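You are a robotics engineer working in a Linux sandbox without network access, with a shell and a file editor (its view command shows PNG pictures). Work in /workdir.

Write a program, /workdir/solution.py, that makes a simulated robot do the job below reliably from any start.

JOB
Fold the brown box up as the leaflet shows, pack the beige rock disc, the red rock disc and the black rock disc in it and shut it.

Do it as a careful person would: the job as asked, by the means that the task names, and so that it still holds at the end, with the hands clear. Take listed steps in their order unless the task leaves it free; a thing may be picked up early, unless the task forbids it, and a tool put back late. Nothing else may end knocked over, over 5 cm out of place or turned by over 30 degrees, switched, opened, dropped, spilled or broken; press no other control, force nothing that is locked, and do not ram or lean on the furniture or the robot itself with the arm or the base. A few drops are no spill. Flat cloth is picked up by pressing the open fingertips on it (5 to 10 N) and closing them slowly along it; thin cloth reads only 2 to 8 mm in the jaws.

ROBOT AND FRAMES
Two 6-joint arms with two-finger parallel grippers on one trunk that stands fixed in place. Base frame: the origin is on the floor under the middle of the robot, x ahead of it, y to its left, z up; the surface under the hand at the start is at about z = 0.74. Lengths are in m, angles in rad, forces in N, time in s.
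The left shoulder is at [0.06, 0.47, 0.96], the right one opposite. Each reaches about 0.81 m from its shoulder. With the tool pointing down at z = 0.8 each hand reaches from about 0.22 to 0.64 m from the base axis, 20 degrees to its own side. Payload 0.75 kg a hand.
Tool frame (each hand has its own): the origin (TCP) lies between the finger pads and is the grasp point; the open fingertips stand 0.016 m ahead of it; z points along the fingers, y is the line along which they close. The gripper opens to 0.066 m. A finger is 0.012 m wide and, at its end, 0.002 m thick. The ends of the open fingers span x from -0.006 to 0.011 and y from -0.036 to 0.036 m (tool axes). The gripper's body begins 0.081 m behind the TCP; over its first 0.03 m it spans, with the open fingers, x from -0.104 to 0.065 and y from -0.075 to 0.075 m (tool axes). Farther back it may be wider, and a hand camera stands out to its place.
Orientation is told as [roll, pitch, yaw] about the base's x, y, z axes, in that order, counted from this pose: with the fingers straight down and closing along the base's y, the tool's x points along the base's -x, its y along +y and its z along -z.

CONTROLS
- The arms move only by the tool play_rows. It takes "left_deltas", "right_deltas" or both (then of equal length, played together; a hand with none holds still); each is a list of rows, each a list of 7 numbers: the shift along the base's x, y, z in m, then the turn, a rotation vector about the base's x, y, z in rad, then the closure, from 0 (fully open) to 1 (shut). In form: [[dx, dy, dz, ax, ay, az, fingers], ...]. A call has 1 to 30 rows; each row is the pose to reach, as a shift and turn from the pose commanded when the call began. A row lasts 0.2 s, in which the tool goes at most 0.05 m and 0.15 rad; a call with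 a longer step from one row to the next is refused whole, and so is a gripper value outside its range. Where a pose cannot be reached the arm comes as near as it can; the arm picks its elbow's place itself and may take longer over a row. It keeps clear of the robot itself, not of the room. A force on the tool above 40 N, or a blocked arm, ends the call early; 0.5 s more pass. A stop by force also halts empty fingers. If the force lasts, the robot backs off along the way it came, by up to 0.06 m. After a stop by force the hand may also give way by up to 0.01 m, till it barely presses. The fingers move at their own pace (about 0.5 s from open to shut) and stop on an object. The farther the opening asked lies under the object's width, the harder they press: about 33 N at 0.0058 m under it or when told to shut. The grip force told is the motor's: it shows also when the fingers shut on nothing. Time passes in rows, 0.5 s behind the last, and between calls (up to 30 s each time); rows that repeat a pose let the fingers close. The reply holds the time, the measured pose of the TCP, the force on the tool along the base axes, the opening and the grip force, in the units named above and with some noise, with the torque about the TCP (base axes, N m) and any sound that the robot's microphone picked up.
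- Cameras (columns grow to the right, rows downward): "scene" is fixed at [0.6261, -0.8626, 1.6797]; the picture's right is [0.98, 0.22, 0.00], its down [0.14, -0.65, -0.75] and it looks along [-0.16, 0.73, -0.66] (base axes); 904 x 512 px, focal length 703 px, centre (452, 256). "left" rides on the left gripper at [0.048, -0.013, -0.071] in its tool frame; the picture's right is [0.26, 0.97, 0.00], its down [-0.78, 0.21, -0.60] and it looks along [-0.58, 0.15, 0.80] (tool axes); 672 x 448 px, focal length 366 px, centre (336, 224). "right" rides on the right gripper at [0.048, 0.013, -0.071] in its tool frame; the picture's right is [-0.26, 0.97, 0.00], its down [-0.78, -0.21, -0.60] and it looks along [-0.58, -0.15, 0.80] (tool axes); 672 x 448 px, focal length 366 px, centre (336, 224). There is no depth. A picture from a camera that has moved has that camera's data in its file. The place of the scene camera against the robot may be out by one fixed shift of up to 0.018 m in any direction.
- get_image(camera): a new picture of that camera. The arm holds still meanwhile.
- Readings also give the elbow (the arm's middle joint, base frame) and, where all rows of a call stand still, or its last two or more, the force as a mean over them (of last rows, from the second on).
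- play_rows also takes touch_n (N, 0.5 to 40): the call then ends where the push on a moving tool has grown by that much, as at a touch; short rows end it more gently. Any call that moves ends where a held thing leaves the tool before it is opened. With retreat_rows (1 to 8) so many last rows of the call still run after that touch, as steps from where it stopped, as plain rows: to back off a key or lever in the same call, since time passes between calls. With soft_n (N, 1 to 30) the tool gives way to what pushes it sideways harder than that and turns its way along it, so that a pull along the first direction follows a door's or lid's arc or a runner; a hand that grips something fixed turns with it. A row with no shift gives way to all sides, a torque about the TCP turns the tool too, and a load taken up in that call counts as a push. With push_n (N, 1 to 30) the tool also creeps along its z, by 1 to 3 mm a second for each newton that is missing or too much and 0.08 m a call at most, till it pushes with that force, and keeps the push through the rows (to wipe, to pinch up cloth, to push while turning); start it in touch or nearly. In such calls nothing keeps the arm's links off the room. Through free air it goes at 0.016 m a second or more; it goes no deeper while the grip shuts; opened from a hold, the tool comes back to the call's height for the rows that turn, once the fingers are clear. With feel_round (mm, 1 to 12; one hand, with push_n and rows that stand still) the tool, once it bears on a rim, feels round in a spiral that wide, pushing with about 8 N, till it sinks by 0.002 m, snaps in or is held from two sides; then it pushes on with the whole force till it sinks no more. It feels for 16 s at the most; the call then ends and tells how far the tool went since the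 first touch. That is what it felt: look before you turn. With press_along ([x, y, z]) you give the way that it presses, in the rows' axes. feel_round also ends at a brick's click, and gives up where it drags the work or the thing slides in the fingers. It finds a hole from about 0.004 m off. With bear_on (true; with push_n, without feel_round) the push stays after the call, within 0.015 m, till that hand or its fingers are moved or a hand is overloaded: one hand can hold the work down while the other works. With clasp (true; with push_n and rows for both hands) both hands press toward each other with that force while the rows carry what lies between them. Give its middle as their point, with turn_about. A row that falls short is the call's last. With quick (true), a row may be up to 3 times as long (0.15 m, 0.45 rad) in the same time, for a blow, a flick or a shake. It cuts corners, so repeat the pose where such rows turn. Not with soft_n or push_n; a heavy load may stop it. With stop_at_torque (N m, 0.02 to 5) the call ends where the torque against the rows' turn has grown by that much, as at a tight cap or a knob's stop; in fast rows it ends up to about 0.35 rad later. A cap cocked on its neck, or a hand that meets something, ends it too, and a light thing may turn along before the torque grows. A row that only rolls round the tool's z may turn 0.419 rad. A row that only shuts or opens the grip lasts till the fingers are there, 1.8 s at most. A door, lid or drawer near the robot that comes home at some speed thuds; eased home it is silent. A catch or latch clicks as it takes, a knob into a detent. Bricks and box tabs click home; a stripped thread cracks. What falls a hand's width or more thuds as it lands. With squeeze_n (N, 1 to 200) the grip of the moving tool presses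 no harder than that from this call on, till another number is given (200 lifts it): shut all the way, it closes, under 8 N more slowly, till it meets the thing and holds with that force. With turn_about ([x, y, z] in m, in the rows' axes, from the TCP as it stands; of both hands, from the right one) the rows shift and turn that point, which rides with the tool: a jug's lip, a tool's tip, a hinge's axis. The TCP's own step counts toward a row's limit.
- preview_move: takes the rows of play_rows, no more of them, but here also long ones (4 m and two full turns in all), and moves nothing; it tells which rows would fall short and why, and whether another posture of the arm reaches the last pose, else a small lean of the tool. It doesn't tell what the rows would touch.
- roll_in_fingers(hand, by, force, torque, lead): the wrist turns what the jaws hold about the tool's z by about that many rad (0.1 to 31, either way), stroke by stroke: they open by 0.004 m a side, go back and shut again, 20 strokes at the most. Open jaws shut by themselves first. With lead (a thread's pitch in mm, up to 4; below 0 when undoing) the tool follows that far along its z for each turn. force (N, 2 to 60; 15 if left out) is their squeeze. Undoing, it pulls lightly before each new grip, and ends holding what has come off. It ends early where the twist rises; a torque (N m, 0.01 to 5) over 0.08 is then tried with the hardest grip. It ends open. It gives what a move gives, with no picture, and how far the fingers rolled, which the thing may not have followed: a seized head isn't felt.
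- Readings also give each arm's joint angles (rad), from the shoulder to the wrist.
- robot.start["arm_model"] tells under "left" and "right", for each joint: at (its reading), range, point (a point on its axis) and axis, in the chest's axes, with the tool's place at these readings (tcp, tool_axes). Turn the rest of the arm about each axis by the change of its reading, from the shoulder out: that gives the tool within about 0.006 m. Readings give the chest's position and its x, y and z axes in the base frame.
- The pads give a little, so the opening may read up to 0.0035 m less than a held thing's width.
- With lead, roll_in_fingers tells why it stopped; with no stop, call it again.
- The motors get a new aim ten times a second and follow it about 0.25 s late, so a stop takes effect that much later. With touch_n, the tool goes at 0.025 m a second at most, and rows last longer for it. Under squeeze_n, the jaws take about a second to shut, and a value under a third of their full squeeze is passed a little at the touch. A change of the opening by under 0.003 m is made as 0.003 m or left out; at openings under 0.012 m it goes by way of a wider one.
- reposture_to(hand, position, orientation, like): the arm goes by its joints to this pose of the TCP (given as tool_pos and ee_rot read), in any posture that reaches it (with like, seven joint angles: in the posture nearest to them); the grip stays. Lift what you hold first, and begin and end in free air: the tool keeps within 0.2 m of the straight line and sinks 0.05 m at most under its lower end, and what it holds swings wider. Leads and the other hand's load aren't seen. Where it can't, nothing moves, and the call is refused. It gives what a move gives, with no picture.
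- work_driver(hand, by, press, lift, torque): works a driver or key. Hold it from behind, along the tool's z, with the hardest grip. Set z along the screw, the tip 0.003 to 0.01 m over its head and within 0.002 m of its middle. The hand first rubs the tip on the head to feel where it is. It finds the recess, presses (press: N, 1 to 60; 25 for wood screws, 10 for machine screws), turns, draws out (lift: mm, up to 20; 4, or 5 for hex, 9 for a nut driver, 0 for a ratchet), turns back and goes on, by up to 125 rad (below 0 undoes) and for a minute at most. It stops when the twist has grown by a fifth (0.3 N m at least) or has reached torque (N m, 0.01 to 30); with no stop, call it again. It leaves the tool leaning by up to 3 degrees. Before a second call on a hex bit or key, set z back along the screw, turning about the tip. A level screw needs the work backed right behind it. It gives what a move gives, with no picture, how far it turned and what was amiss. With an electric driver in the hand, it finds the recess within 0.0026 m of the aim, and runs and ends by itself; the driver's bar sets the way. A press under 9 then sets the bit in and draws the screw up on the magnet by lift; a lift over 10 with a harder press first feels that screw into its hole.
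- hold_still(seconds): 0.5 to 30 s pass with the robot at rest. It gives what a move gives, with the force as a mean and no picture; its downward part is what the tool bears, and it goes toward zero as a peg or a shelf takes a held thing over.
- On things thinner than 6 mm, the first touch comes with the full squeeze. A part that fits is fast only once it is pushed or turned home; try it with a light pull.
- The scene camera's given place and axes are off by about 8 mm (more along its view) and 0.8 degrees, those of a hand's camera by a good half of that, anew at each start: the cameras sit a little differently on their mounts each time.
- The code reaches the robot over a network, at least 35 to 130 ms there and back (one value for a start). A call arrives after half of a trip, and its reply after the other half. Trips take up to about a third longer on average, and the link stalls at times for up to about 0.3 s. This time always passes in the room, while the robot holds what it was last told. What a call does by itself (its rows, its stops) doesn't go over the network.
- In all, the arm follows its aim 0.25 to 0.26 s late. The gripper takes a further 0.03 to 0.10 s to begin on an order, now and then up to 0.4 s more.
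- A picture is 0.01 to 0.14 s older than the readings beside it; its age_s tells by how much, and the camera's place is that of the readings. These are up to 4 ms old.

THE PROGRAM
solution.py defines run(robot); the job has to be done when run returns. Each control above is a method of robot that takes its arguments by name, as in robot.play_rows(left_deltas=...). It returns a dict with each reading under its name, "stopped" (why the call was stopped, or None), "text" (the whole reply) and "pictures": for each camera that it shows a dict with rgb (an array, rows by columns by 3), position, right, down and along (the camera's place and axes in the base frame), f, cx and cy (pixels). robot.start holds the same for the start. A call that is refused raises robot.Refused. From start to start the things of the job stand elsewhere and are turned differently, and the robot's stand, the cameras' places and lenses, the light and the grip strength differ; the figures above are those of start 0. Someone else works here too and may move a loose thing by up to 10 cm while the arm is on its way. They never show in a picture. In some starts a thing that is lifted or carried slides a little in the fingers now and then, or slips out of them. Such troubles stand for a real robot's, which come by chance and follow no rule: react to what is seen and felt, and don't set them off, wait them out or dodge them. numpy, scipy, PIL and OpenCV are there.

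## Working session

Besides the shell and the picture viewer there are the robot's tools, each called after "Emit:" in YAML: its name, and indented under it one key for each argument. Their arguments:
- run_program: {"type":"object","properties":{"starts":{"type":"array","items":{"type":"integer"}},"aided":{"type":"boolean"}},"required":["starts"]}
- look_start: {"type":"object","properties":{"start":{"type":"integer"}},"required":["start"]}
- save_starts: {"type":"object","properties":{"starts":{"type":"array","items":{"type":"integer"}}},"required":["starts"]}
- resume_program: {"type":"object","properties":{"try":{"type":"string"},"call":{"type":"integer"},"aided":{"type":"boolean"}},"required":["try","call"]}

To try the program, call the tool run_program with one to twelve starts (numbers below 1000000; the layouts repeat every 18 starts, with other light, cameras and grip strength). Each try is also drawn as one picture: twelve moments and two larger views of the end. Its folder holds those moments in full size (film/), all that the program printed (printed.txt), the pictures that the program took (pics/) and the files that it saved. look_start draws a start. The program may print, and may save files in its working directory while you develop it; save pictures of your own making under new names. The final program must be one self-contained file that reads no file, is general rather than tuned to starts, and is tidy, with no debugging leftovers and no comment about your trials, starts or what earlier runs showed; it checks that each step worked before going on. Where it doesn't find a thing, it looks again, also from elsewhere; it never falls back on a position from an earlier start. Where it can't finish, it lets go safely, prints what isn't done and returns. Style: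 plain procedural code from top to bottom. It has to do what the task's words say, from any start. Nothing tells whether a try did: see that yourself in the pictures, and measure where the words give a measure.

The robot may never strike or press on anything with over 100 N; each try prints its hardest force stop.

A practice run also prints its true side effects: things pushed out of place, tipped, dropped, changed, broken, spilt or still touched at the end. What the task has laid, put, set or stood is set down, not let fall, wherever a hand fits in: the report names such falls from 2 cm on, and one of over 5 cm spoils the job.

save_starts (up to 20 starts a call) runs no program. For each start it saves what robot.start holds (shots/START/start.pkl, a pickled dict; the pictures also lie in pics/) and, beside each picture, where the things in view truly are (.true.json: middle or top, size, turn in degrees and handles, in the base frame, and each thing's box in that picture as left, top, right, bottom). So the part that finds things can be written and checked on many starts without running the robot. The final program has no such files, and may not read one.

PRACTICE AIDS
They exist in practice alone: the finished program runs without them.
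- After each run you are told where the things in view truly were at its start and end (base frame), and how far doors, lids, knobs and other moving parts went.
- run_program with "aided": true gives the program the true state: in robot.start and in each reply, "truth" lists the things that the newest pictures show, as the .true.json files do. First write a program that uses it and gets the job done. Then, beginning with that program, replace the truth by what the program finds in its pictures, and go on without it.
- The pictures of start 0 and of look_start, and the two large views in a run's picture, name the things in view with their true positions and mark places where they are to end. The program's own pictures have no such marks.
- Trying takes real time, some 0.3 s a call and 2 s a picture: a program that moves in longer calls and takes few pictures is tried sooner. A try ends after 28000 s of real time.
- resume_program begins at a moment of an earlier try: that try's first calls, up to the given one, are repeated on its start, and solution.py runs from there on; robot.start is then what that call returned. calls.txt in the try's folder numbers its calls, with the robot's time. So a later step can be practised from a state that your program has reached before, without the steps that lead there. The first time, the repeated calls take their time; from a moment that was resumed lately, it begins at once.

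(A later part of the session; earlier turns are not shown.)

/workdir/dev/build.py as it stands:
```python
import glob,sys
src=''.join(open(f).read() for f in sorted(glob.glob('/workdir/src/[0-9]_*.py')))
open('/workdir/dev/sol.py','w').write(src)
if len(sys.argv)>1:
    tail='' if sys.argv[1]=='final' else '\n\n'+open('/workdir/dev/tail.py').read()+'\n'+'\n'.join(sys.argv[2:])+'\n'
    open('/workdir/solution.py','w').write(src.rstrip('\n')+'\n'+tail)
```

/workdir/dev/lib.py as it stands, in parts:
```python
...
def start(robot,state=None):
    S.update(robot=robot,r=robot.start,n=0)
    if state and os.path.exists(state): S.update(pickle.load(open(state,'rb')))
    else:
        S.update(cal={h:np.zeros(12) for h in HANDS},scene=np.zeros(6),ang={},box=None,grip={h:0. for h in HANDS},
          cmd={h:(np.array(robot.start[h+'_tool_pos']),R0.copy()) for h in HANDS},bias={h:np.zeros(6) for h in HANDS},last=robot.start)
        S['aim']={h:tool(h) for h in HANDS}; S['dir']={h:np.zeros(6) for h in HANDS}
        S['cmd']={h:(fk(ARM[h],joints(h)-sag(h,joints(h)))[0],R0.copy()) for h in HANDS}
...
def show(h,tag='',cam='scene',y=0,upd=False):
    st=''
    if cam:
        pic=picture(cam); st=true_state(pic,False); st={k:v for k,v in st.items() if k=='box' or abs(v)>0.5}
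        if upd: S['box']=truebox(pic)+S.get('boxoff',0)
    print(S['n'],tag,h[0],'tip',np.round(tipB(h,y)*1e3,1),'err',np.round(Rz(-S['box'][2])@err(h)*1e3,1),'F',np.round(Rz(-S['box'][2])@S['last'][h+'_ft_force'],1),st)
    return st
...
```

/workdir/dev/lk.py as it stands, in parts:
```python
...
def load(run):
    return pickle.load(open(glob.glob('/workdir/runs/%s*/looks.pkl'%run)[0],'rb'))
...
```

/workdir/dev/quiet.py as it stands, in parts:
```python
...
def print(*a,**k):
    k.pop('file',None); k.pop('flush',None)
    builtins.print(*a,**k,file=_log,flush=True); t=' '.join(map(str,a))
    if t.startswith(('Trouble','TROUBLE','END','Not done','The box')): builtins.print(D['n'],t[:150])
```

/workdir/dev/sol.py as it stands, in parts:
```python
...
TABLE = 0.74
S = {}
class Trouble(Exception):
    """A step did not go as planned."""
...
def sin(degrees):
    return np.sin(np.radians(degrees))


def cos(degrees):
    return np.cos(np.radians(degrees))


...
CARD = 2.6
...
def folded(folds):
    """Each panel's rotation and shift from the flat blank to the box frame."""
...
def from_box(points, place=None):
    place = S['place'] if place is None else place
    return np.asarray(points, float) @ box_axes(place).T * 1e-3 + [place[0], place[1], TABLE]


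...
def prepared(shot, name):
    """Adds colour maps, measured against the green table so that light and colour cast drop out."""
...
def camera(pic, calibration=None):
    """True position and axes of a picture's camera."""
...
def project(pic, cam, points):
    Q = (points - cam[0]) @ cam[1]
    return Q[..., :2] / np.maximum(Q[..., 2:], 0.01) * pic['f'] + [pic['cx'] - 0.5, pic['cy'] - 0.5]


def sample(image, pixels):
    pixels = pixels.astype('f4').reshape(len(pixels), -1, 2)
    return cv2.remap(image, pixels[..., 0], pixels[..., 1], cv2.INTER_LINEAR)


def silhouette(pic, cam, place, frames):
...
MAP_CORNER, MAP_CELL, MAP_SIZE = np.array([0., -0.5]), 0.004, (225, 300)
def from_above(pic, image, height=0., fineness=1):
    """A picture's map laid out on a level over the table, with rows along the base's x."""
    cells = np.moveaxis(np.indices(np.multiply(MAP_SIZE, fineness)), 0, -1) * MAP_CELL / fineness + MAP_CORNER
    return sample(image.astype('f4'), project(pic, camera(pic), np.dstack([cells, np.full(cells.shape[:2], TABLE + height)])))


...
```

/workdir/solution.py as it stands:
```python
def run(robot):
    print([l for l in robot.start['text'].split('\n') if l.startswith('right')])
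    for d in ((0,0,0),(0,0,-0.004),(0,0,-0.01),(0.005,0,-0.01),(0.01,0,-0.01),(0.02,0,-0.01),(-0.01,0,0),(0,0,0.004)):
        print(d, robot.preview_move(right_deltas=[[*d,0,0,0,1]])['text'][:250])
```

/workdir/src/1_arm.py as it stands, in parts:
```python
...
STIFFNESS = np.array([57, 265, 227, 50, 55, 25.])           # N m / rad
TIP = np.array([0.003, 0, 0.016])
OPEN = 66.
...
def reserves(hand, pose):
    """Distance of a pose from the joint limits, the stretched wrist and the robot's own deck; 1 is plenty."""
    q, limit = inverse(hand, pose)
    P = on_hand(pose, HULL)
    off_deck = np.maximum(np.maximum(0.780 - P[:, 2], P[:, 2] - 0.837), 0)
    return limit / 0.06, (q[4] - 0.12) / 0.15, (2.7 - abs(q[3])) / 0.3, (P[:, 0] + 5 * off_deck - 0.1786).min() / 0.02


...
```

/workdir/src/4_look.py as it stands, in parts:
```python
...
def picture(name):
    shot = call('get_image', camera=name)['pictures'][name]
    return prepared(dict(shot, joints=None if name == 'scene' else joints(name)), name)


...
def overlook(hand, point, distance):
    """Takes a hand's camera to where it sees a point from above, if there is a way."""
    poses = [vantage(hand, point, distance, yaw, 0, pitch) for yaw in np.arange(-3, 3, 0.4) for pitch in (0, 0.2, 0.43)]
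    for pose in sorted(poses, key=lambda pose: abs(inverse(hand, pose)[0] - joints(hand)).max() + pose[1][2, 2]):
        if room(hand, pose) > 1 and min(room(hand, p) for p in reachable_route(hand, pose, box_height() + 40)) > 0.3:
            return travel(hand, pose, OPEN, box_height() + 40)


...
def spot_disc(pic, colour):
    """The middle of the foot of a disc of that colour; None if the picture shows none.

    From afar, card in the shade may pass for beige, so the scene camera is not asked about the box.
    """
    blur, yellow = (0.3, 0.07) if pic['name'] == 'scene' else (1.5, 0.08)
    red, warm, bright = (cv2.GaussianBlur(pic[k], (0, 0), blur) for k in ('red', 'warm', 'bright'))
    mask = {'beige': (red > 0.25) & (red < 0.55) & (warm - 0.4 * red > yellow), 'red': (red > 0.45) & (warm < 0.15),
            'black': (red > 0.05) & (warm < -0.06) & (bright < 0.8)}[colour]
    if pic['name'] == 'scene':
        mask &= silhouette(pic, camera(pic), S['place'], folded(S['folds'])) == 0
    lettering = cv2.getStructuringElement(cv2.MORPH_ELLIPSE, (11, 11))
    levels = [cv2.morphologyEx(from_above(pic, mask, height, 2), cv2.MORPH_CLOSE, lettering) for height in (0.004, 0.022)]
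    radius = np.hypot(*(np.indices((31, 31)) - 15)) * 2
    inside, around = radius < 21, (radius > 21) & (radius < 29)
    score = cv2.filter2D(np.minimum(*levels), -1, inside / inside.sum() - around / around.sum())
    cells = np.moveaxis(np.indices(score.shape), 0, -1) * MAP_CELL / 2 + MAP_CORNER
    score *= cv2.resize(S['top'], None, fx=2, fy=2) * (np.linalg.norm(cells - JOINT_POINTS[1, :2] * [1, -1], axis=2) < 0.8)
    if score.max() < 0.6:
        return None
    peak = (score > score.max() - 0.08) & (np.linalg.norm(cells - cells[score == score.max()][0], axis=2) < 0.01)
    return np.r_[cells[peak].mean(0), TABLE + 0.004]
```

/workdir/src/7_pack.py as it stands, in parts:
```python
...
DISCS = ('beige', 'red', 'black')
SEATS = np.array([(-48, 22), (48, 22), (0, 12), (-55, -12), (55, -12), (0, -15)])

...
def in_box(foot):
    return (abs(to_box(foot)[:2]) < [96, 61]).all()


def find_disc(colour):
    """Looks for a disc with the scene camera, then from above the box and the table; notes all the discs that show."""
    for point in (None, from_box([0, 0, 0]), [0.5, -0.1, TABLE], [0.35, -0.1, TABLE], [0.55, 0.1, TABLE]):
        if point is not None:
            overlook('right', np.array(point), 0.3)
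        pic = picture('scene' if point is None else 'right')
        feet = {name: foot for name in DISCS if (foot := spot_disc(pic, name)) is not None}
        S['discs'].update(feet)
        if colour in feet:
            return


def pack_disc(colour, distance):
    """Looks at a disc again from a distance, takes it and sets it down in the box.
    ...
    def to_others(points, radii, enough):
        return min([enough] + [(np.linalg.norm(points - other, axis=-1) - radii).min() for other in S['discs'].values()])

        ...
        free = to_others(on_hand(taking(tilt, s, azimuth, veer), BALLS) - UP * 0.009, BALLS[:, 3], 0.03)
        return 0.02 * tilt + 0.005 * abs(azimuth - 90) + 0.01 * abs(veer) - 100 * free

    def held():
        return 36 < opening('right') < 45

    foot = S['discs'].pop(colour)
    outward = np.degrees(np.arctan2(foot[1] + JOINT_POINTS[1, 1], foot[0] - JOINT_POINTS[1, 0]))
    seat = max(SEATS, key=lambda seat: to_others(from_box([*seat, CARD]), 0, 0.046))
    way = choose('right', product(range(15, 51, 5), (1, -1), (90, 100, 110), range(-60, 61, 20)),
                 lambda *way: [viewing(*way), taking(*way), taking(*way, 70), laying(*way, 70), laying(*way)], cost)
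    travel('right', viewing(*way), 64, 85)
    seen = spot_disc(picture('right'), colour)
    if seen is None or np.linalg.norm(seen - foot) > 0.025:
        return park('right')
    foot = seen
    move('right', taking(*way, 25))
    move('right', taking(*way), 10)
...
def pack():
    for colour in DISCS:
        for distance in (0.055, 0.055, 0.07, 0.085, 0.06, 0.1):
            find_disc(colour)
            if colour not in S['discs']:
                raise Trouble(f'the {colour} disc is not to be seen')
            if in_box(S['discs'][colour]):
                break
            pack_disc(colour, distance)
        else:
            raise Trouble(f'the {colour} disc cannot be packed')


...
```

```bash
cd /workdir/dev && grep -l spot_disc t*.py beige.py; for f in $(grep -l spot_disc t*.py | tail -2); do echo "== $f"; cat $f; done; ls /workdir/runs | tail -70 | tr '\n' ' '; df -h /workdir | tail -1; nproc
```

```text
t1.py
t93.py
tail.py
beige.py
== t93.py
from t92 import *
import sol_old
out=[]
for k in KS:
    st=pickle.load(open(f'/workdir/shots/{k}/start.pkl','rb')); place=true_place(k); init()
    sol_old.S.update(green={}); txt=''
    for c in ('scene','left','right'):
        shot=dict(st['pictures'][c],joints=None if c=='scene' else np.array(st[c+'_joint angles'])[[0,1,3,4,5,6]])
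        pic=prepared(shot,c); sol_old.prepared(shot,c)
        a,b=np.array(S['green'].get(c,[9,9,9])),np.array(sol_old.S['green'].get(c,[9,9,9]))
        if abs(a-b)[:2].max()>0.015 or abs(a[2]/b[2]-1)>0.07: txt+=f' {c} {a} old {b}'
        if c=='scene': sp=pic
    fit,pl=search_box(sp,range(-180,180,3)); S['place']=place; S['top']=S['things']=np.zeros(MAP_SIZE,'u1'); map_table(sp)
    T=[np.array(t['centre']) for t in truth(k) if t['name']=='rock disc']
    ds=[spot_disc(sp,col) for col in ('beige','red','black')]
    de=[-1 if d is None else min(np.linalg.norm((d-t)[:2]) for t in T)*1e3 for d in ds]
    print(k,round(float(fit),2),(place*[1e3,1e3,57.3]).round(),((pl-place)*[1e3,1e3,57.3]).round(),np.round(de),txt)
== tail.py
# ================= development tail =================
import pickle, copy, time, traceback, os
np.set_printoptions(precision=1, suppress=True, linewidth=230)
D = dict(n=0, looks=[], states={}, truth={}, shots=[], use_truth=False, resume=None, job=None, stop_after=None, first=0, depth=0, keep=True)
TRUE_NAMES = {'left side': 'left', 'right side': 'right', 'front wall': 'front', 'wall top': 'top', 'inner wall': 'inner',
              'back wall': 'back', 'lid flap': 'flap', 'left lid wing': 'left wing', 'right lid wing': 'right wing'}
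_call, _look, _run = call, look, run


def call(name, **arguments):
    D['n'] += 1
    try:
        reply = _call(name, **arguments)
    except S['robot'].Refused:
        D['n'] -= 1
        raise
    if name == 'get_image':
        for t in reply.get('truth') or []:
            D['truth'][t['name'] if t['name'] != 'rock disc' else 'disc %d' % len(D['truth'])] = t
        c = arguments['camera']; shot = reply['pictures'][c]
        D['shots'].append(dict({k: v for k, v in shot.items() if k != 'rgb'}, name=c, joints=None if c == 'scene' else joints(c),
                               png=cv2.imencode('.png', shot['rgb'])[1]))
    else:
        extra = [l for l in reply['text'].split('\n') if not l.startswith(('t:', 'left_', 'right_', 'chest', 'left joints', 'right joints', 'stops so far', 'stopped in'))]
        if reply['stopped'] or extra:
            print('      >>', D['n'], name, reply['stopped'], extra)
    return reply


def true_state():
    T = D['truth']
    folds = {TRUE_NAMES.get(k[10:], k[10:]): t['now'] for k, t in T.items() if 'now' in t and k.startswith('brown box ')}
    pairs = [(p, T[n].get('pivot', T[n]['centre'])[:2]) for n, p in (('brown box', (0, 0)), ('brown box right side', (.0965, 0)), ('brown box left side', (-.0965, 0)),
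             ('brown box front wall', (0, -.0615)), ('brown box back wall', (0, .0615))) if n in T]
    if len(pairs) < 3:
        return None, folds
    A, B = (np.array(v) for v in zip(*pairs)); a, b = A - A.mean(0), B - B.mean(0)
    y = np.arctan2((a[:, 0] * b[:, 1] - a[:, 1] * b[:, 0]).sum(), (a * b).sum())
    return np.r_[B.mean(0) - turn(UP, y)[:2, :2] @ A.mean(0), y], folds


def snapshot():
    return copy.deepcopy({k: ({a: b for a, b in v.items() if a not in ('pictures', 'truth')} if k == 'reading' else v) for k, v in S.items() if k != 'robot'})


def look(expected={}, *a, **k):
    before = snapshot(); D['truth'], D['shots'] = {}, []; t = time.process_time(); trouble = None
    try:
        _look(expected, *a, **k)
    except Trouble as e:
        trouble = e
    for c in ('scene', 'left') if D['use_truth'] else ():
        if not any(s['name'] == c for s in D['shots']):
            picture(c)
    place, folds = true_state()
    if D['keep']:
        D['looks'].append(dict(n=D['n'], by=sys_name(), state=before, expected=dict(expected), shots=D['shots'], place=place, folds=folds,
                               discs=[t['centre'] for k, t in D['truth'].items() if k.startswith('disc ') and 'tray' not in k]))
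    old = D.setdefault('folds', {}); shown = {n: '%.0f' % v + ('(%+.0f)' % (S['folds'][n] - v) if abs(S['folds'][n] - v) > 2.5 else '') for n, v in folds.items()
                                              if abs(v - old.get(n, 0)) > 1.5 or (abs(S['folds'][n] - v) > 8 and not D['use_truth'])}
    old.update({n: folds[n] for n in shown})
    k3 = np.array([1e3, 1e3, 57.3])
    print('    %d look' % D['n'], 'moved', (S['place'] if place is None or not D['use_truth'] else place) * k3 - before['place'] * k3,
          *(() if place is None or D['use_truth'] else ('err', (S['place'] - place) * k3)),
          ', '.join(n + ' ' + v for n, v in shown.items()) if folds else {n: round(S['folds'][n]) for n in expected}, 'cpu %.1f' % (time.process_time() - t), *[f for f in [D.pop('fits', [1])] if min(f) < 0.9])
    if D['use_truth']:
        S['folds'].update(folds)
        S['place'] = S['place'] if place is None else place
    elif trouble:
        raise trouble


def sys_name():
    return traceback.extract_stack()[-3].name


def traced(f):
    def g(*a, **k):
        if f.__name__ not in ('drive',):
            D['states'][D['n']] = D['states'].get(D['n']) or snapshot()
        print('%d t=%.0f %s%s' % (D['n'], S['reading'].get('t', 0), f.__name__, tuple(np.round(x * [1, 1, 57.3 if f.__name__ in ('carry', 'drag') else 1], 3).tolist() if isinstance(x, np.ndarray) else x for x in a if not callable(x))), flush=True)
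        return f(*a, **k)
    return g


for _n in D.get('traced', 'overlook drag hold carry bite_side crease_side roll_ear tuck_ear raise_front roll_front click_front take_front raise_lid take_wing tuck_wing roll_flap pack_disc withdraw'.split()):
    globals()[_n] = traced(globals()[_n])
STEPS = tuple((t, traced(f), *x) for t, f, *x in STEPS)


def note(hand, tag=''):
    w = opening(hand)
    print('      .', D['n'], tag, hand, tip(hand, w / 2), tip(hand, -w / 2), 'w %.1f' % w, 'F', np.array(S['reading'][hand + '_ft_force']) @ box_axes(),
          'err', (tool(hand)[0] - S['aim'][hand][0]) @ box_axes() * 1e3)


_grip, _press, _begin, _calibrate = grip, press, begin, calibrate


def grip(hand, force):
    w = _grip(hand, force); print('      grip %s %.1f' % (hand, w), (tool(hand)[0] - S['aim'][hand][0]) @ box_axes() * 1e3); return w


def calibrate(pics):
    D['looks'].append(dict(n=D['n'], by='calibrate', state=snapshot(), shots=D['shots']))
    _calibrate(pics); place, _ = true_state()
    print('calibrated', {h: np.degrees(S['calibration'][h][:6]) for h in HANDS}, S['place'] * [1e3, 1e3, 57.3], '' if place is None else (S['place'] - place) * [1e3, 1e3, 57.3])


_spot, _measure = spot_disc, measure


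def spot_disc(pic, colour):
    foot = _spot(pic, colour); T = [np.array(t['centre']) for k, t in D['truth'].items() if k.startswith('disc ') and 'tray' not in k and 'leaflet' not in k]
    print('      spot', colour, pic['name'], None if foot is None else (foot * 1e3, to_box(foot), min(((foot - t)[:2] * 1e3 for t in T[::-1]), key=np.linalg.norm, default=None)))
    return foot


def measure(*a):
    out = _measure(*a); D.setdefault('fits', []).append(round(float(out[0]), 2)); return out


def begin(robot):
    if not D['resume']:
        return _begin(robot)
    folder, D['n'] = D['resume']
    S.update(pickle.load(open('/workdir/runs/%s/states.pkl' % folder, 'rb'))[D['n']], robot=robot)


def run(robot):
    global STEPS
    STEPS = STEPS[D['first']:D['stop_after']]
    try:
        if D['job']:
            begin(robot); D['job']()
        else:
            _run(robot)
    except Trouble as e:
        print('TROUBLE', e)
    except Exception:
        traceback.print_exc(file=__import__('sys').stdout)
    D['states'][D['n']] = snapshot()
    print('END calls', D['n'], 't', S['reading'].get('t'))
    pickle.dump(D['states'], open('states.pkl', 'wb')); pickle.dump(D['looks'], open('looks.pkl', 'wb'))
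119_start110 120_start114 120_start118 120_start119 120_start121 121_start118 122_start118 123_start118 124_start118 125_start118 126_start118 127_start202 127_start204 127_start210 127_start214 127_start215 128_start204 129_start200 129_start201 129_start203 129_start205 129_start206 129_start207 129_start208 129_start209 130_start301 130_start302 130_start303 130_start306 130_start307 130_start308 130_start312 130_start313 130_start316 130_start322 131_start302 131_start308 131_start316 132_start302 133_start316 134_start316 135_start308 136_start308 137_start308 138_start214 139_start308 140_start302 141_start396 141_start397 141_start398 141_start399 141_start400 141_start401 141_start406 141_start410 142_start420 142_start421 142_start422 142_start423 142_start424 142_start425 142_start426 142_start427 142_start428 142_start429 142_start430 142_start431 143_start420 144_start420 145_start420 /dev/vda        252G  4.6G   77G   6% /
2
```

```bash
cd /workdir/dev && cat > t422.py <<'E'
from lk import *
import json,os
from PIL import Image
def shot(f):
    j=json.load(open(f[:-4]+'.json')); return dict(j,rgb=np.array(Image.open(f).convert('RGB')),joints=np.array([1,0.5,1.5,0,1,0.])), f.split('_')[-1][:-4]
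def init():
    S.clear(); S.update(green={},calibration={'left':np.zeros(12),'right':np.zeros(12),'scene':np.zeros(6)},place=np.array([0.3,0.9,0]),folds={},top=np.ones(MAP_SIZE,'u1'))
if __name__=='__main__':
    data=[]
    for run in sorted(sum((glob.glob('/workdir/runs/%d_*'%k) for k in (120,127,129,130,131,141,142)),[])):
        fs=sorted(glob.glob(run+'/pics/*_right.png')); init()
        for f in fs:
            n=int(os.path.basename(f)[:3])
            if n==0: continue
            g=copy.deepcopy(S['green']); pic=prepared(*shot(f))
            if n>300: data.append((f,g))
    pickle.dump(data,open('discpics.pkl','wb')); print(len(data))
E
python3 t422.py
cat > t423.py <<'E'
from t422 import *
np.set_printoptions(precision=2)
def score(pic,mask):
    lettering = cv2.getStructuringElement(cv2.MORPH_ELLIPSE, (11, 11))
    levels = [cv2.morphologyEx(from_above(pic, mask, height, 2), cv2.MORPH_CLOSE, lettering) for height in (0.004, 0.022)]
    radius = np.hypot(*(np.indices((31, 31)) - 15)) * 2
    inside, around = radius < 21, (radius > 21) & (radius < 29)
    s = cv2.filter2D(np.minimum(*levels), -1, inside / inside.sum() - around / around.sum())
    s[:100]=0; s[380:]=0; s[:,380:]=0; s[:,:100]=0
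    i=np.unravel_index(s.argmax(),s.shape); best=s.max(); s[max(i[0]-20,0):i[0]+20,max(i[1]-20,0):i[1]+20]=0
    return best,s.max(),np.array(i)*0.002+MAP_CORNER
for f,g in pickle.load(open('discpics.pkl','rb')):
    init(); S['green']=g; pic=prepared(*shot(f))
    if pic['position'][2]>0.93: continue
    red, warm, bright = (cv2.GaussianBlur(pic[k], (0, 0), 1.5) for k in ('red', 'warm', 'bright'))
    ms=[(red > 0.25) & (red < 0.55) & (warm - 0.4 * red > 0.08),(red > 0.45) & (warm < 0.15)]+[(red > 0.05) & (warm < -0.06) & (bright < b) for b in (0.8,1.0,1.2)]
    sc=[score(pic,m) for m in ms]
    R=pic['told'][1]; 
    k=int(np.argmax([s[0]-5*np.linalg.norm(project(pic,camera(pic),np.r_[s[2],0.75])-[336,150])/2000 for s in sc]))
    ring=np.c_[sc[k][2]+0.014*np.array([[cos(a),sin(a)] for a in range(0,360,15)]),np.full(24,0.763)]
    v=[np.median(sample(m,project(pic,camera(pic),ring))) for m in (red,warm,bright)]
    print(f[14:26],f[-13:-10],min(k,2),np.array([s[0] for s in sc]),np.array([s[1] for s in sc[2:]]),np.array(v),np.array(S['green']['right']))
E
python3 t423.py | sort -k3,3 -s | cut -c1-140
```

```text
156
141_start396 405 0 [0.85 0.91 0.46 0.46 0.46] [0.41 0.41 0.41] [0.35 0.29 1.17] [ -0.15   0.16 124.62]
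141_start397 397 0 [0.94 0.27 0.   0.   0.02] [0. 0. 0.] [0.34 0.3  1.05] [ -0.16   0.13 157.9 ]
141_start398 445 0 [0.91 0.65 0.48 0.53 0.58] [0.28 0.28 0.28] [0.32 0.28 1.06] [ -0.1    0.18 168.97]
141_start399 394 0 [0.9  0.48 0.   0.   0.  ] [0. 0. 0.] [0.32 0.3  1.02] [ -0.12   0.11 177.93]
141_start400 439 0 [0.94 0.84 0.82 0.9  0.72] [0.   0.   0.08] [0.32 0.28 1.03] [ -0.14   0.11 187.63]
141_start401 400 0 [0.85 0.   0.1  0.1  0.1 ] [0.03 0.03 0.03] [0.33 0.3  1.12] [ -0.1    0.12 166.  ]
141_start406 451 0 [0.93 0.95 0.3  0.32 0.34] [0.17 0.17 0.17] [0.33 0.28 1.03] [ -0.09   0.13 165.16]
141_start410 434 0 [0.84 0.77 0.   0.   0.05] [0.   0.   0.01] [0.34 0.3  1.03] [ -0.13   0.14 132.86]
142_start420 458 0 [0.54 0.82 0.23 0.3  0.62] [0.04 0.04 0.3 ] [0.31 0.28 1.09] [ -0.1    0.15 182.61]
142_start421 408 0 [0.58 0.   0.48 0.48 0.48] [0.35 0.35 0.35] [0.35 0.27 1.31] [ -0.15   0.14 119.56]
142_start422 419 0 [0.75 0.27 0.54 0.54 0.54] [0.48 0.48 0.48] [0.35 0.29 1.05] [ -0.15   0.18 141.09]
142_start423 420 0 [0.85 0.   0.15 0.15 0.15] [0.14 0.14 0.14] [0.34 0.3  1.12] [ -0.13   0.16 126.04]
142_start424 434 0 [0.9  0.87 0.25 0.28 0.29] [0. 0. 0.] [0.33 0.28 1.09] [ -0.1    0.12 162.13]
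142_start424 442 0 [0.91 0.49 0.46 0.46 0.46] [0.37 0.37 0.37] [0.33 0.28 1.11] [ -0.11   0.13 149.05]
142_start425 426 0 [0.89 0.   0.02 0.02 0.02] [0. 0. 0.] [0.33 0.29 1.18] [ -0.13   0.1  162.48]
142_start427 400 0 [0.78 0.81 0.   0.   0.01] [0. 0. 0.] [0.32 0.27 1.14] [ -0.13   0.12 178.19]
142_start428 439 0 [0.92 0.85 0.   0.   0.04] [0.   0.   0.02] [0.34 0.29 1.12] [ -0.13   0.19 149.8 ]
142_start429 384 0 [0.89 0.82 0.   0.   0.  ] [0. 0. 0.] [0.33 0.3  1.05] [ -0.11   0.11 166.77]
142_start430 441 0 [0.85 0.91 0.16 0.19 0.22] [0.02 0.02 0.06] [0.33 0.3  1.06] [ -0.12   0.16 147.89]
142_start431 408 0 [0.82 0.74 0.7  0.78 0.8 ] [0.   0.   0.01] [0.34 0.3  1.04] [ -0.14   0.09 145.24]
141_start396 420 1 [0.   0.89 0.91 0.71 0.48] [0.48 0.48 0.46] [0.65 0.04 0.75] [ -0.15   0.15 124.5 ]
141_start397 412 1 [0.   0.95 0.63 0.63 0.65] [0.   0.   0.08] [0.63 0.05 0.68] [ -0.16   0.13 165.39]
141_start398 460 1 [0.   0.92 0.24 0.24 0.32] [0.01 0.05 0.12] [0.61 0.05 0.72] [ -0.1    0.17 189.98]
141_start399 409 1 [0.   0.91 0.45 0.47 0.52] [0.01 0.01 0.02] [0.6  0.05 0.71] [ -0.12   0.12 178.42]
141_start400 454 1 [0.   0.96 0.94 0.9  0.52] [0.02 0.02 0.14] [0.6  0.04 0.76] [ -0.15   0.11 180.56]
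141_start401 415 1 [0.   0.89 0.03 0.03 0.03] [0. 0. 0.] [0.62 0.05 0.71] [ -0.1    0.11 153.07]
141_start406 466 1 [0.   0.94 0.87 0.85 0.64] [0.02 0.04 0.35] [0.61 0.05 0.72] [ -0.09   0.13 164.46]
141_start410 449 1 [0.   0.86 0.77 0.8  0.84] [0. 0. 0.] [0.63 0.05 0.7 ] [ -0.13   0.13 144.33]
142_start420 484 1 [0.   0.68 0.87 0.79 0.47] [0.03 0.03 0.04] [0.61 0.03 1.24] [ -0.11   0.16 113.2 ]
142_start421 423 1 [0.   0.92 0.33 0.33 0.33] [0.33 0.33 0.33] [0.62 0.05 0.7 ] [ -0.13   0.12 147.45]
142_start422 434 1 [0.   0.78 0.55 0.51 0.54] [0.51 0.51 0.51] [0.65 0.04 0.74] [ -0.15   0.18 131.3 ]
142_start423 435 1 [0.   0.85 0.23 0.23 0.23] [0.13 0.13 0.13] [0.63 0.05 0.74] [ -0.13   0.15 148.33]
142_start424 457 1 [0.   0.93 0.85 0.8  0.66] [0.39 0.39 0.39] [0.61 0.04 0.76] [ -0.11   0.12 174.19]
142_start425 441 1 [0.   0.91 0.   0.   0.  ] [0. 0. 0.] [0.61 0.05 0.73] [ -0.13   0.1  165.48]
142_start427 415 1 [0.   0.87 0.81 0.88 0.84] [0.27 0.27 0.27] [0.62 0.04 0.91] [ -0.14   0.12 139.74]
142_start428 454 1 [0.   0.94 0.82 0.85 0.59] [0.   0.   0.01] [0.62 0.05 0.77] [ -0.13   0.18 148.07]
142_start429 399 1 [0.   0.9  0.89 0.87 0.87] [0. 0. 0.] [0.6  0.06 0.7 ] [ -0.11   0.11 181.2 ]
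142_start430 456 1 [0.33 0.88 0.66 0.67 0.63] [0.27 0.27 0.53] [0.63 0.05 0.74] [ -0.12   0.15 148.74]
142_start431 423 1 [0.18 0.83 0.79 0.87 0.83] [0.   0.06 0.09] [0.64 0.04 0.73] [ -0.15   0.1  141.16]
141_start396 435 2 [0.   0.   0.91 0.91 0.53] [0.46 0.46 0.46] [ 0.13 -0.15  0.57] [ -0.16   0.15 137.96]
141_start397 427 2 [0.   0.   0.98 0.89 0.65] [0.   0.   0.07] [ 0.12 -0.14  0.54] [ -0.16   0.14 153.32]
141_start398 475 2 [0.   0.   0.89 0.88 0.52] [0.01 0.01 0.01] [ 0.13 -0.13  0.61] [ -0.1    0.17 187.63]
141_start399 424 2 [0.   0.   0.91 0.92 0.88] [0.01 0.01 0.01] [ 0.12 -0.13  0.64] [ -0.12   0.12 185.76]
141_start400 469 2 [0.   0.   0.92 0.86 0.5 ] [0.   0.   0.14] [ 0.12 -0.14  0.7 ] [ -0.15   0.11 168.96]
141_start401 430 2 [0.13 0.   0.93 0.94 0.94] [0. 0. 0.] [ 0.11 -0.13  0.57] [ -0.09   0.11 156.69]
141_start401 442 2 [0.13 0.   0.92 0.94 0.94] [0. 0. 0.] [ 0.11 -0.13  0.58] [ -0.09   0.12 157.72]
141_start406 481 2 [0.   0.   0.87 0.7  0.46] [0.29 0.29 0.33] [ 0.12 -0.14  0.57] [ -0.1    0.13 158.55]
141_start410 464 2 [0.   0.   0.87 0.89 0.89] [0. 0. 0.] [ 0.12 -0.13  0.56] [ -0.13   0.13 151.79]
142_start420 499 2 [0.   0.   0.38 0.4  0.74] [0.21 0.38 0.38] [ 0.13 -0.15  1.  ] [ -0.11   0.16 114.09]
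142_start420 503 2 [0.   0.   0.37 0.64 0.78] [0.33 0.37 0.37] [ 0.13 -0.15  0.88] [ -0.11   0.16 114.09]
142_start420 507 2 [0.   0.   0.54 0.57 0.78] [0.2  0.54 0.54] [ 0.13 -0.15  0.94] [ -0.11   0.16 114.09]
142_start420 511 2 [0.   0.   0.59 0.59 0.81] [0.08 0.59 0.59] [ 0.13 -0.15  0.95] [ -0.11   0.16 114.09]
142_start420 515 2 [0.   0.   0.43 0.59 0.77] [0.29 0.43 0.43] [ 0.13 -0.15  0.9 ] [ -0.11   0.16 114.09]
142_start420 519 2 [0.   0.   0.25 0.4  0.79] [0.13 0.26 0.26] [ 0.13 -0.15  1.  ] [ -0.11   0.16 114.09]
142_start420 534 2 [0.   0.   0.37 0.37 0.71] [0.31 0.31 0.37] [ 0.13 -0.15  1.01] [ -0.11   0.16 110.08]
142_start420 538 2 [0.   0.   0.36 0.58 0.77] [0.36 0.36 0.36] [ 0.13 -0.15  0.9 ] [ -0.11   0.16 110.08]
142_start420 542 2 [0.   0.   0.42 0.42 0.77] [0.24 0.42 0.42] [ 0.13 -0.15  0.99] [ -0.11   0.16 110.08]
142_start420 546 2 [0.   0.   0.53 0.56 0.79] [0.16 0.53 0.53] [ 0.13 -0.15  0.97] [ -0.11   0.16 110.08]
142_start420 550 2 [0.   0.   0.39 0.56 0.77] [0.37 0.38 0.38] [ 0.13 -0.15  0.93] [ -0.11   0.16 110.08]
142_start420 554 2 [0.   0.   0.36 0.36 0.75] [0.14 0.31 0.36] [ 0.13 -0.15  1.08] [ -0.11   0.16 110.08]
142_start420 569 2 [0.   0.   0.29 0.56 0.76] [0.08 0.29 0.31] [ 0.13 -0.15  0.92] [ -0.11   0.16 117.81]
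142_start420 573 2 [0.   0.   0.3  0.58 0.77] [0.28 0.3  0.3 ] [ 0.13 -0.15  0.93] [ -0.11   0.16 117.81]
142_start420 577 2 [0.   0.   0.36 0.63 0.79] [0.26 0.36 0.36] [ 0.13 -0.15  0.93] [ -0.11   0.16 117.81]
142_start420 581 2 [0.   0.   0.57 0.58 0.8 ] [0.21 0.57 0.58] [ 0.13 -0.15  0.94] [ -0.11   0.16 117.81]
142_start420 585 2 [0.   0.   0.4  0.74 0.81] [0.33 0.4  0.41] [ 0.13 -0.15  0.85] [ -0.11   0.16 117.81]
142_start420 589 2 [0.   0.   0.26 0.69 0.83] [0.21 0.24 0.24] [ 0.13 -0.15  0.92] [ -0.11   0.16 117.81]
142_start420 604 2 [0.   0.   0.19 0.7  0.8 ] [0.12 0.19 0.19] [ 0.13 -0.15  0.86] [ -0.11   0.16 116.52]
142_start420 608 2 [0.   0.   0.32 0.64 0.78] [0.31 0.32 0.35] [ 0.13 -0.15  0.88] [ -0.11   0.16 116.52]
142_start420 612 2 [0.   0.   0.37 0.74 0.82] [0.34 0.37 0.37] [ 0.13 -0.15  0.86] [ -0.11   0.16 116.52]
142_start420 616 2 [0.   0.   0.42 0.58 0.8 ] [0.12 0.42 0.42] [ 0.13 -0.15  0.95] [ -0.11   0.16 116.52]
142_start420 620 2 [0.   0.   0.32 0.73 0.8 ] [0.27 0.32 0.32] [ 0.13 -0.15  0.84] [ -0.11   0.16 116.52]
142_start420 624 2 [0.   0.   0.26 0.59 0.81] [0.23 0.27 0.27] [ 0.13 -0.15  0.94] [ -0.11   0.16 116.52]
142_start420 639 2 [0.   0.   0.31 0.49 0.76] [0.16 0.31 0.31] [ 0.13 -0.15  0.96] [ -0.11   0.16 109.22]
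142_start420 643 2 [0.   0.   0.4  0.5  0.76] [0.31 0.4  0.41] [ 0.13 -0.15  0.93] [ -0.11   0.16 109.22]
142_start420 647 2 [0.   0.   0.46 0.52 0.77] [0.23 0.46 0.46] [ 0.13 -0.15  0.95] [ -0.11   0.16 109.22]
142_start420 651 2 [0.   0.   0.4  0.4  0.78] [0.29 0.32 0.43] [ 0.13 -0.15  1.03] [ -0.11   0.16 109.22]
142_start420 655 2 [0.   0.   0.42 0.47 0.74] [0.4  0.42 0.43] [ 0.13 -0.15  0.97] [ -0.11   0.16 109.22]
142_start420 659 2 [0.   0.   0.81 0.88 0.52] [0.18 0.18 0.2 ] [ 0.13 -0.13  0.59] [ -0.1    0.15 175.93]
142_start421 438 2 [0.   0.   0.96 0.9  0.53] [0.52 0.52 0.52] [ 0.11 -0.14  0.55] [ -0.12   0.12 162.31]
142_start422 449 2 [0.23 0.   0.81 0.85 0.54] [0.48 0.48 0.48] [ 0.13 -0.15  0.61] [ -0.15   0.18 127.92]
142_start423 450 2 [0.   0.   0.89 0.92 0.67] [0.22 0.22 0.22] [ 0.12 -0.14  0.56] [ -0.12   0.15 138.24]
142_start424 472 2 [0.   0.   0.92 0.79 0.57] [0.3 0.3 0.3] [ 0.13 -0.14  0.62] [ -0.11   0.12 175.3 ]
142_start424 484 2 [0.   0.   0.9  0.76 0.62] [0.26 0.26 0.26] [ 0.12 -0.14  0.61] [ -0.11   0.12 168.65]
142_start425 456 2 [0.   0.   0.88 0.85 0.77] [0. 0. 0.] [ 0.12 -0.13  0.57] [ -0.13   0.1  152.5 ]
142_start427 430 2 [0.   0.   0.89 0.92 0.63] [0.09 0.09 0.09] [ 0.13 -0.15  0.65] [ -0.14   0.12 153.29]
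142_start428 469 2 [0.   0.   0.95 0.95 0.59] [0.   0.   0.05] [ 0.13 -0.13  0.59] [ -0.13   0.18 153.33]
142_start429 414 2 [0.   0.   0.92 0.94 0.94] [0.3 0.3 0.3] [ 0.11 -0.13  0.57] [ -0.11   0.12 162.2 ]
142_start430 471 2 [0.   0.   0.9  0.88 0.74] [0.   0.   0.03] [ 0.12 -0.13  0.57] [ -0.13   0.15 146.17]
142_start431 438 2 [0.   0.   0.82 0.86 0.84] [0.09 0.09 0.09] [ 0.13 -0.15  0.67] [ -0.15   0.1  148.37]
```

```bash
cd /workdir && python3 - <<'E'
import re
def sub(f,a,b):
    s=open(f).read(); assert s.count(a)==1,(f,a,s.count(a)); open(f,'w').write(s.replace(a,b))
sub('src/4_look.py','''    mask = {'beige': (red > 0.25) & (red < 0.55) & (warm - 0.4 * red > yellow), 'red': (red > 0.45) & (warm < 0.15),
            'black': (red > 0.05) & (warm < -0.06) & (bright < 0.8)}[colour]
    if pic['name'] == 'scene':
        mask &= silhouette(pic, camera(pic), S['place'], folded(S['folds'])) == 0
    lettering = cv2.getStructuringElement(cv2.MORPH_ELLIPSE, (11, 11))
    levels = [cv2.morphologyEx(from_above(pic, mask, height, 2), cv2.MORPH_CLOSE, lettering) for height in (0.004, 0.022)]
    radius = np.hypot(*(np.indices((31, 31)) - 15)) * 2
    inside, around = radius < 21, (radius > 21) & (radius < 29)
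    score = cv2.filter2D(np.minimum(*levels), -1, inside / inside.sum() - around / around.sum())
''','''    masks = {'beige': [(red > 0.25) & (red < 0.55) & (warm - 0.4 * red > yellow)], 'red': [(red > 0.45) & (warm < 0.15)],
             'black': [(red > 0.05) & (warm < -0.06) & (bright < limit) for limit in (0.6, 0.8, 1, 1.25)]}[colour]
    asked = pic['name'] != 'scene' or silhouette(pic, camera(pic), S['place'], folded(S['folds'])) == 0
    score = np.max([disc_likeness(pic, mask & asked) for mask in masks], 0)
''')
sub('src/4_look.py','''def spot_disc(pic, colour):''','''def disc_likeness(pic, mask):
    """For each place on the table, how well a disc that stood there would explain a picture's mask (1 at best)."""
    lettering = cv2.getStructuringElement(cv2.MORPH_ELLIPSE, (11, 11))
    levels = [cv2.morphologyEx(from_above(pic, mask, height, 2), cv2.MORPH_CLOSE, lettering) for height in (0.004, 0.022)]
    radius = np.hypot(*(np.indices((31, 31)) - 15)) * 2
    inside, around = radius < 21, (radius > 21) & (radius < 29)
    return cv2.filter2D(np.minimum(*levels), -1, inside / inside.sum() - around / around.sum())


def spot_disc(pic, colour):''')
sub('src/7_pack.py','''SEATS = np.array([(-48, 22), (48, 22), (0, 12), (-55, -12), (55, -12), (0, -15)])''','''SEATS = np.array([(-48, 22), (-32, 29), (48, 22), (0, 12), (4, -15), (55, -12), (-55, -12)])''')
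sub('src/7_pack.py','''    """Looks for a disc with the scene camera, then from above the box and the table; notes all the discs that show."""
    for point in (None, from_box([0, 0, 0]), [0.5, -0.1, TABLE], [0.35, -0.1, TABLE], [0.55, 0.1, TABLE]):
        if point is not None:
            overlook('right', np.array(point), 0.3)
        pic = picture('scene' if point is None else 'right')
        feet = {name: foot for name in DISCS if (foot := spot_disc(pic, name)) is not None}
        S['discs'].update(feet)
        if colour in feet:
            return
''','''    """Looks for a disc in the box, then with the scene camera, then from above the table; notes all the discs that show."""
    feet = {}
    for point in (from_box([0, 0, 0]), None, [0.5, -0.1, TABLE], [0.35, -0.1, TABLE], [0.55, 0.1, TABLE]):
        if colour in feet:
            break
        if point is not None:
            overlook('right', np.array(point), 0.3)
        pic = picture('scene' if point is None else 'right')
        feet.update({name: foot for name in DISCS if name not in feet and (foot := spot_disc(pic, name)) is not None})
    S['discs'].update(feet)
    if colour not in S['discs']:
        raise Trouble(f'the {colour} disc is not to be seen')
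    return S['discs'][colour]
''')
sub('src/7_pack.py','''    seat = max(SEATS, key=lambda seat: to_others(from_box([*seat, CARD]), 0, 0.046))
''','''    seat = max(SEATS, key=lambda seat: (to_others(from_box([*seat, CARD]), 0, 0.046), from_box([*seat, 0])[0] > DECK + 0.1))
''')
sub('src/7_pack.py','''        for distance in (0.055, 0.055, 0.07, 0.085, 0.06, 0.1):
            find_disc(colour)
            if colour not in S['discs']:
                raise Trouble(f'the {colour} disc is not to be seen')
            if in_box(S['discs'][colour]):
                break
            pack_disc(colour, distance)
        else:
            raise Trouble(f'the {colour} disc cannot be packed')
''','''        distances = [0.055, 0.055, 0.07, 0.085, 0.06, 0.1]
        while not in_box(find_disc(colour)):
            if not distances:
                raise Trouble(f'the {colour} disc cannot be packed')
            pack_disc(colour, distances.pop(0))
''')
sub('src/1_arm.py','''5 * off_deck - 0.1786)''','''5 * off_deck - DECK)''')
sub('src/1_arm.py','''TIP = np.array''','''DECK = 0.1786                                               # x up to which the robot's own deck keeps the hands away
TIP = np.array''')
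E
python3 dev/build.py; cat runs/142_start430/printed.txt; ls runs/142_start430/film; ls runs/142_start430/pics | grep png | tail -12 | tr '\n' ' '; sed -n '435,540p' runs/142_start430/calls.txt | sed 's/ s play_rows//' | tr '\n' ';'
```

```text
Trouble while shutting the box: the lid did not stay shut
Trouble while shutting the box: the lid did not stay shut
Trouble while shutting the box: stopped in row 15 (left hand): the force on the tool passed its limit at 46 N (the readings are from after the stop); the commanded pose is now the measured one
Trouble while shutting the box: stopped in row 16 (left hand): the force on the tool passed its limit at 46 N (the readings are from after the stop); the commanded pose is now the measured one
Trouble while shutting the box: stopped in row 17 (left hand): the force on the tool passed its limit at 50 N (the readings are from after the stop); the commanded pose is now the measured one
Trouble while shutting the box: stopped in row 17 (left hand): the force on the tool passed its limit at 51 N (the readings are from after the stop); the commanded pose is now the measured one
Not done: shutting the box
00_0s.png
01_131s.png
02_387s.png
03_536s.png
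04_665s.png
05_766s.png
06_867s.png
07_924s.png
08_1012s.png
09_1105s.png
10_1182s.png
11_1343s.png
544_scene.png 545_left.png 546_scene.png 552_scene.png 553_left.png 554_scene.png 576_scene.png 577_left.png 598_scene.png 599_left.png 620_scene.png 621_left.png 435 904.9;436 905.0 s get_image;437 906.7;438 908.1;439 910.4;440 913.8;441 913.9 s get_image;442 914.0 s get_image;443 915.5;444 917.9;445 920.8;446 920.9 s get_image;447 923.3;448 923.4 s get_image;449 923.7 s get_image;450 923.8 s get_image;451 927.5;452 928.5;453 930.7;454 934.4;455 936.0;456 942.6;457 944.0;458 945.7;459 948.3;460 952.4;461 955.0;462 957.2;463 960.2;464 962.2;465 965.7;466 967.1;467 969.3;468 971.4;469 975.6;470 979.2;471 984.9 s hold_still;472 987.8;473 987.9 s get_image;474 988.0 s get_image;475 1006.4;476 1007.5 s hold_still;477 1008.7;478 1009.9;479 1012.4;480 1012.5 s get_image;481 1012.7 s get_image;482 1028.8;483 1032.6;484 1033.6;485 1035.9;486 1039.5;487 1041.1;488 1045.8;489 1047.4;490 1050.1;491 1054.1;492 1056.8;493 1058.4;494 1060.6;495 1062.7;496 1067.6;497 1071.4;498 1077.0 s hold_still;499 1079.9;500 1080.0 s get_image;501 1080.2 s get_image;502 1098.4;503 1099.5 s hold_still;504 1100.8;505 1102.0;506 1104.5;507 1104.5 s get_image;508 1104.7 s get_image;509 1123.0 s get_image;510 1129.0;511 1130.6;512 1132.2;513 1134.6;514 1137.5;515 1137.6 s get_image;516 1137.7 s get_image;517 1138.2 s get_image;518 1142.6;519 1146.2;520 1147.3;521 1148.4;522 1149.5;523 1151.7;524 1155.4;525 1157.0;526 1160.7;527 1161.8 s hold_still;528 1163.0;529 1164.2;530 1166.1;531 1167.5;532 1168.3 s reposture_to;533 1171.6;534 1173.4;535 1175.2;536 1176.0 s reposture_to;537 1179.3;538 1181.7;539 1181.8 s get_image;540 1182.0 s get_image;
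```

View /workdir/runs/142_start430/film.png

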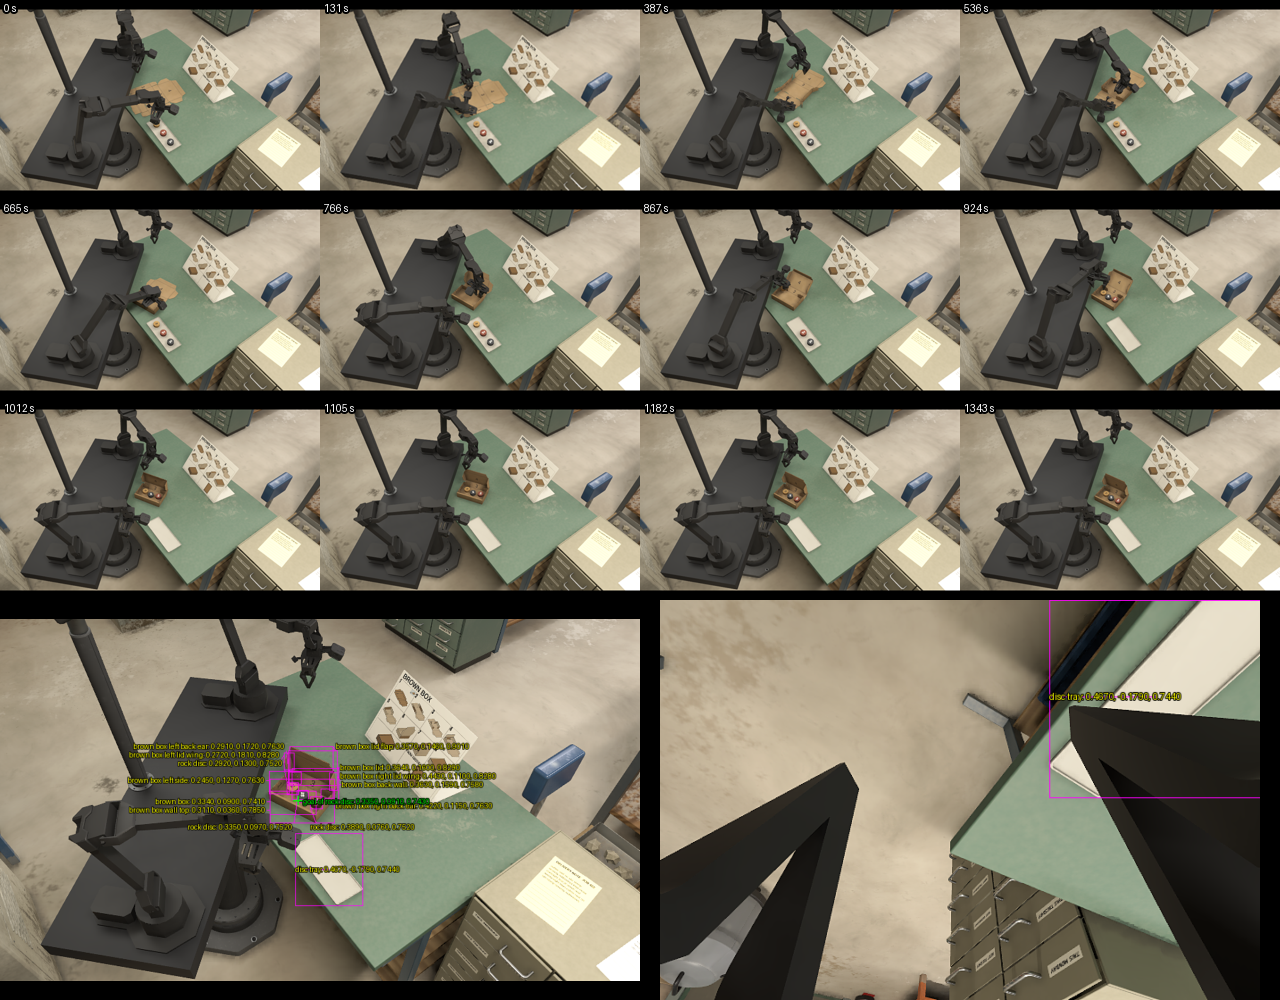

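```bash
cd /workdir && cat > dev/peek.py <<'E'
import numpy as np, cv2
def run(robot):
    print([l for l in robot.start['text'].split('\n') if any(k in l for k in ('tool_pos','ee_rot','ft_force','width'))])
    ims=[]; T={}
    for c in ('scene','left','right'):
        r=robot.get_image(camera=c); p=r['pictures'][c]; im=p['rgb']
        for t in r.get('truth') or []: T[t['name']]=t
        if c=='scene':
            d=np.array(T['brown box']['centre'])+[0,0,0.04]-p['position']; u=[np.dot(d,p[k])/np.dot(d,p['along'])*p['f']+p[m] for k,m in (('right','cx'),('down','cy'))]
            im=cv2.resize(cv2.getRectSubPix(im,(168,112),tuple(u)),(672,448),interpolation=cv2.INTER_CUBIC)
        ims.append(im)
    print({k[10:]:t.get('now') for k,t in T.items() if 'lid' in k or 'back w' in k},T['brown box']['centre'])
    cv2.imwrite('peek.png',np.hstack(ims)[...,::-1])
E
cp dev/peek.py solution.py
```

```text
(no output)
```

Emit:
resume_program:
  try: "142_start430"
  call: 460
  aided: true

```text
start 430: the program ran to its end; ended at 953 s after 3 calls; force stops 0; side effects: disc box lid is still touched; disc box flap is still touched; picture: runs/146_start430/film.png
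truly, at the start (base frame, m): brown box middle [0.324, 0.105, 0.741], turned -54.0 degrees; rock disc middle [0.413, -0.121, 0.753], turned -152.0 degrees; brown box inside top [0.325, 0.106, 0.743], turned -54.0 degrees; rock disc middle [0.467, -0.179, 0.753], turned -137.0 degrees; rock disc middle [0.521, -0.238, 0.753], turned -122.0 degrees; disc tray middle [0.467, -0.179, 0.744], turned -137.0 degrees; brown box right front ear middle [0.324, -0.041, 0.741], turned to -0.0 degrees (shut 90.0, open 0.0); brown box front wall middle [0.257, 0.056, 0.741], turned to -0.0 degrees (shut 90.0, open 0.0); brown box wall top middle [0.236, 0.041, 0.741], turned to -0.0 degrees (shut 90.0, open 0.0); brown box inner wall middle [0.217, 0.027, 0.741], turned to 0.0 degrees (shut 90.0, open 0.0); brown box right side middle [0.393, 0.009, 0.741], turned to 0.0 degrees (shut 90.0, open 0.0); brown box left front ear middle [0.186, 0.15, 0.741], turned to -0.0 degrees (shut 90.0, open 0.0); brown box left side middle [0.255, 0.201, 0.741], turned to 0.0 degrees (shut 90.0, open 0.0); brown box back wall middle [0.391, 0.154, 0.741], turned to -0.0 degrees (shut 90.0, open 0.0); brown box right back ear middle [0.46, 0.058, 0.741], turned to 0.0 degrees (shut 90.0, open 0.0); brown box left back ear middle [0.322, 0.249, 0.741], turned to 0.0 degrees (shut 90.0, open 0.0)
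truly, at the end (base frame, m): brown box middle [0.312, 0.094, 0.741], turned -25.0 degrees; rock disc middle [0.272, 0.136, 0.752], turned -133.0 degrees; rock disc middle [0.367, 0.089, 0.752], turned -105.0 degrees; rock disc middle [0.314, 0.104, 0.752], turned -84.0 degrees; brown box lid middle [0.318, 0.109, 0.809], turned to 70.4 degrees (shut 90.0, open 0.0); brown box lid flap middle [0.293, 0.056, 0.819], turned to 89.6 degrees (shut 90.0, open 0.0); brown box wall top middle [0.286, 0.042, 0.785], turned to 89.1 degrees (shut 90.0, open 0.0); brown box front wall middle [0.285, 0.039, 0.763], turned to 89.3 degrees (shut 90.0, open 0.0); brown box right lid wing middle [0.397, 0.061, 0.796], turned to 90.7 degrees (shut 90.0, open 0.0); brown box right side middle [0.399, 0.053, 0.763], turned to 89.1 degrees (shut 90.0, open 0.0); brown box back wall middle [0.339, 0.152, 0.763], turned to 83.5 degrees (shut 90.0, open 0.0); brown box left side middle [0.225, 0.136, 0.763], turned to 90.9 degrees (shut 90.0, open 0.0); disc tray middle [0.467, -0.179, 0.744], turned -137.0 degrees
truly, parts that move: brown box right front ear turns from 90 (shut) to 0 (open) degrees: -0 at the start, -65.5 to 143.3 on the way, 89.5 at the end; brown box front wall turns from 90 (shut) to 0 (open) degrees: -0 at the start, -5.8 to 91 on the way, 89.3 at the end; brown box wall top turns from 90 (shut) to 0 (open) degrees: -0 at the start, -1.8 to 98.8 on the way, 89.1 at the end; brown box inner wall turns from 90 (shut) to 0 (open) degrees: 0 at the start, -1.1 to 109.7 on the way, 89.9 at the end; brown box right side turns from 90 (shut) to 0 (open) degrees: 0 at the start, 0 to 159.4 on the way, 89.1 at the end; brown box left front ear turns from 90 (shut) to 0 (open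) degrees: -0 at the start, -55.4 to 148.9 on the way, 89.6 at the end; brown box left side turns from 90 (shut) to 0 (open) degrees: 0 at the start, 0 to 155.5 on the way, 90.9 at the end; brown box back wall turns from 90 (shut) to 0 (open) degrees: -0 at the start, -0.2 to 83.6 on the way, 83.5 at the end
['left_tool_pos: [0.2919, 0.1053, 0.8408]', 'left_ee_rot: [0.054, 0.731, 1.157]', 'left_ft_force: [1.1, 0.8, 4.5]', 'left_grip_width: 0.0498', 'right_tool_pos: [0.3268, 0.017, 0.8048]', 'right_ee_rot: [-0.065, -0.398, 1.253]', 'right_ft_force: [-4.1, -8.7, -0.3]', 'right_grip_width: 0.0498']
{'lid': 70.4, 'lid flap': 89.6, 'left lid wing': 88.6, 'right lid wing': 90.7, 'back wall': 83.5} [0.312, 0.094, 0.741]
```

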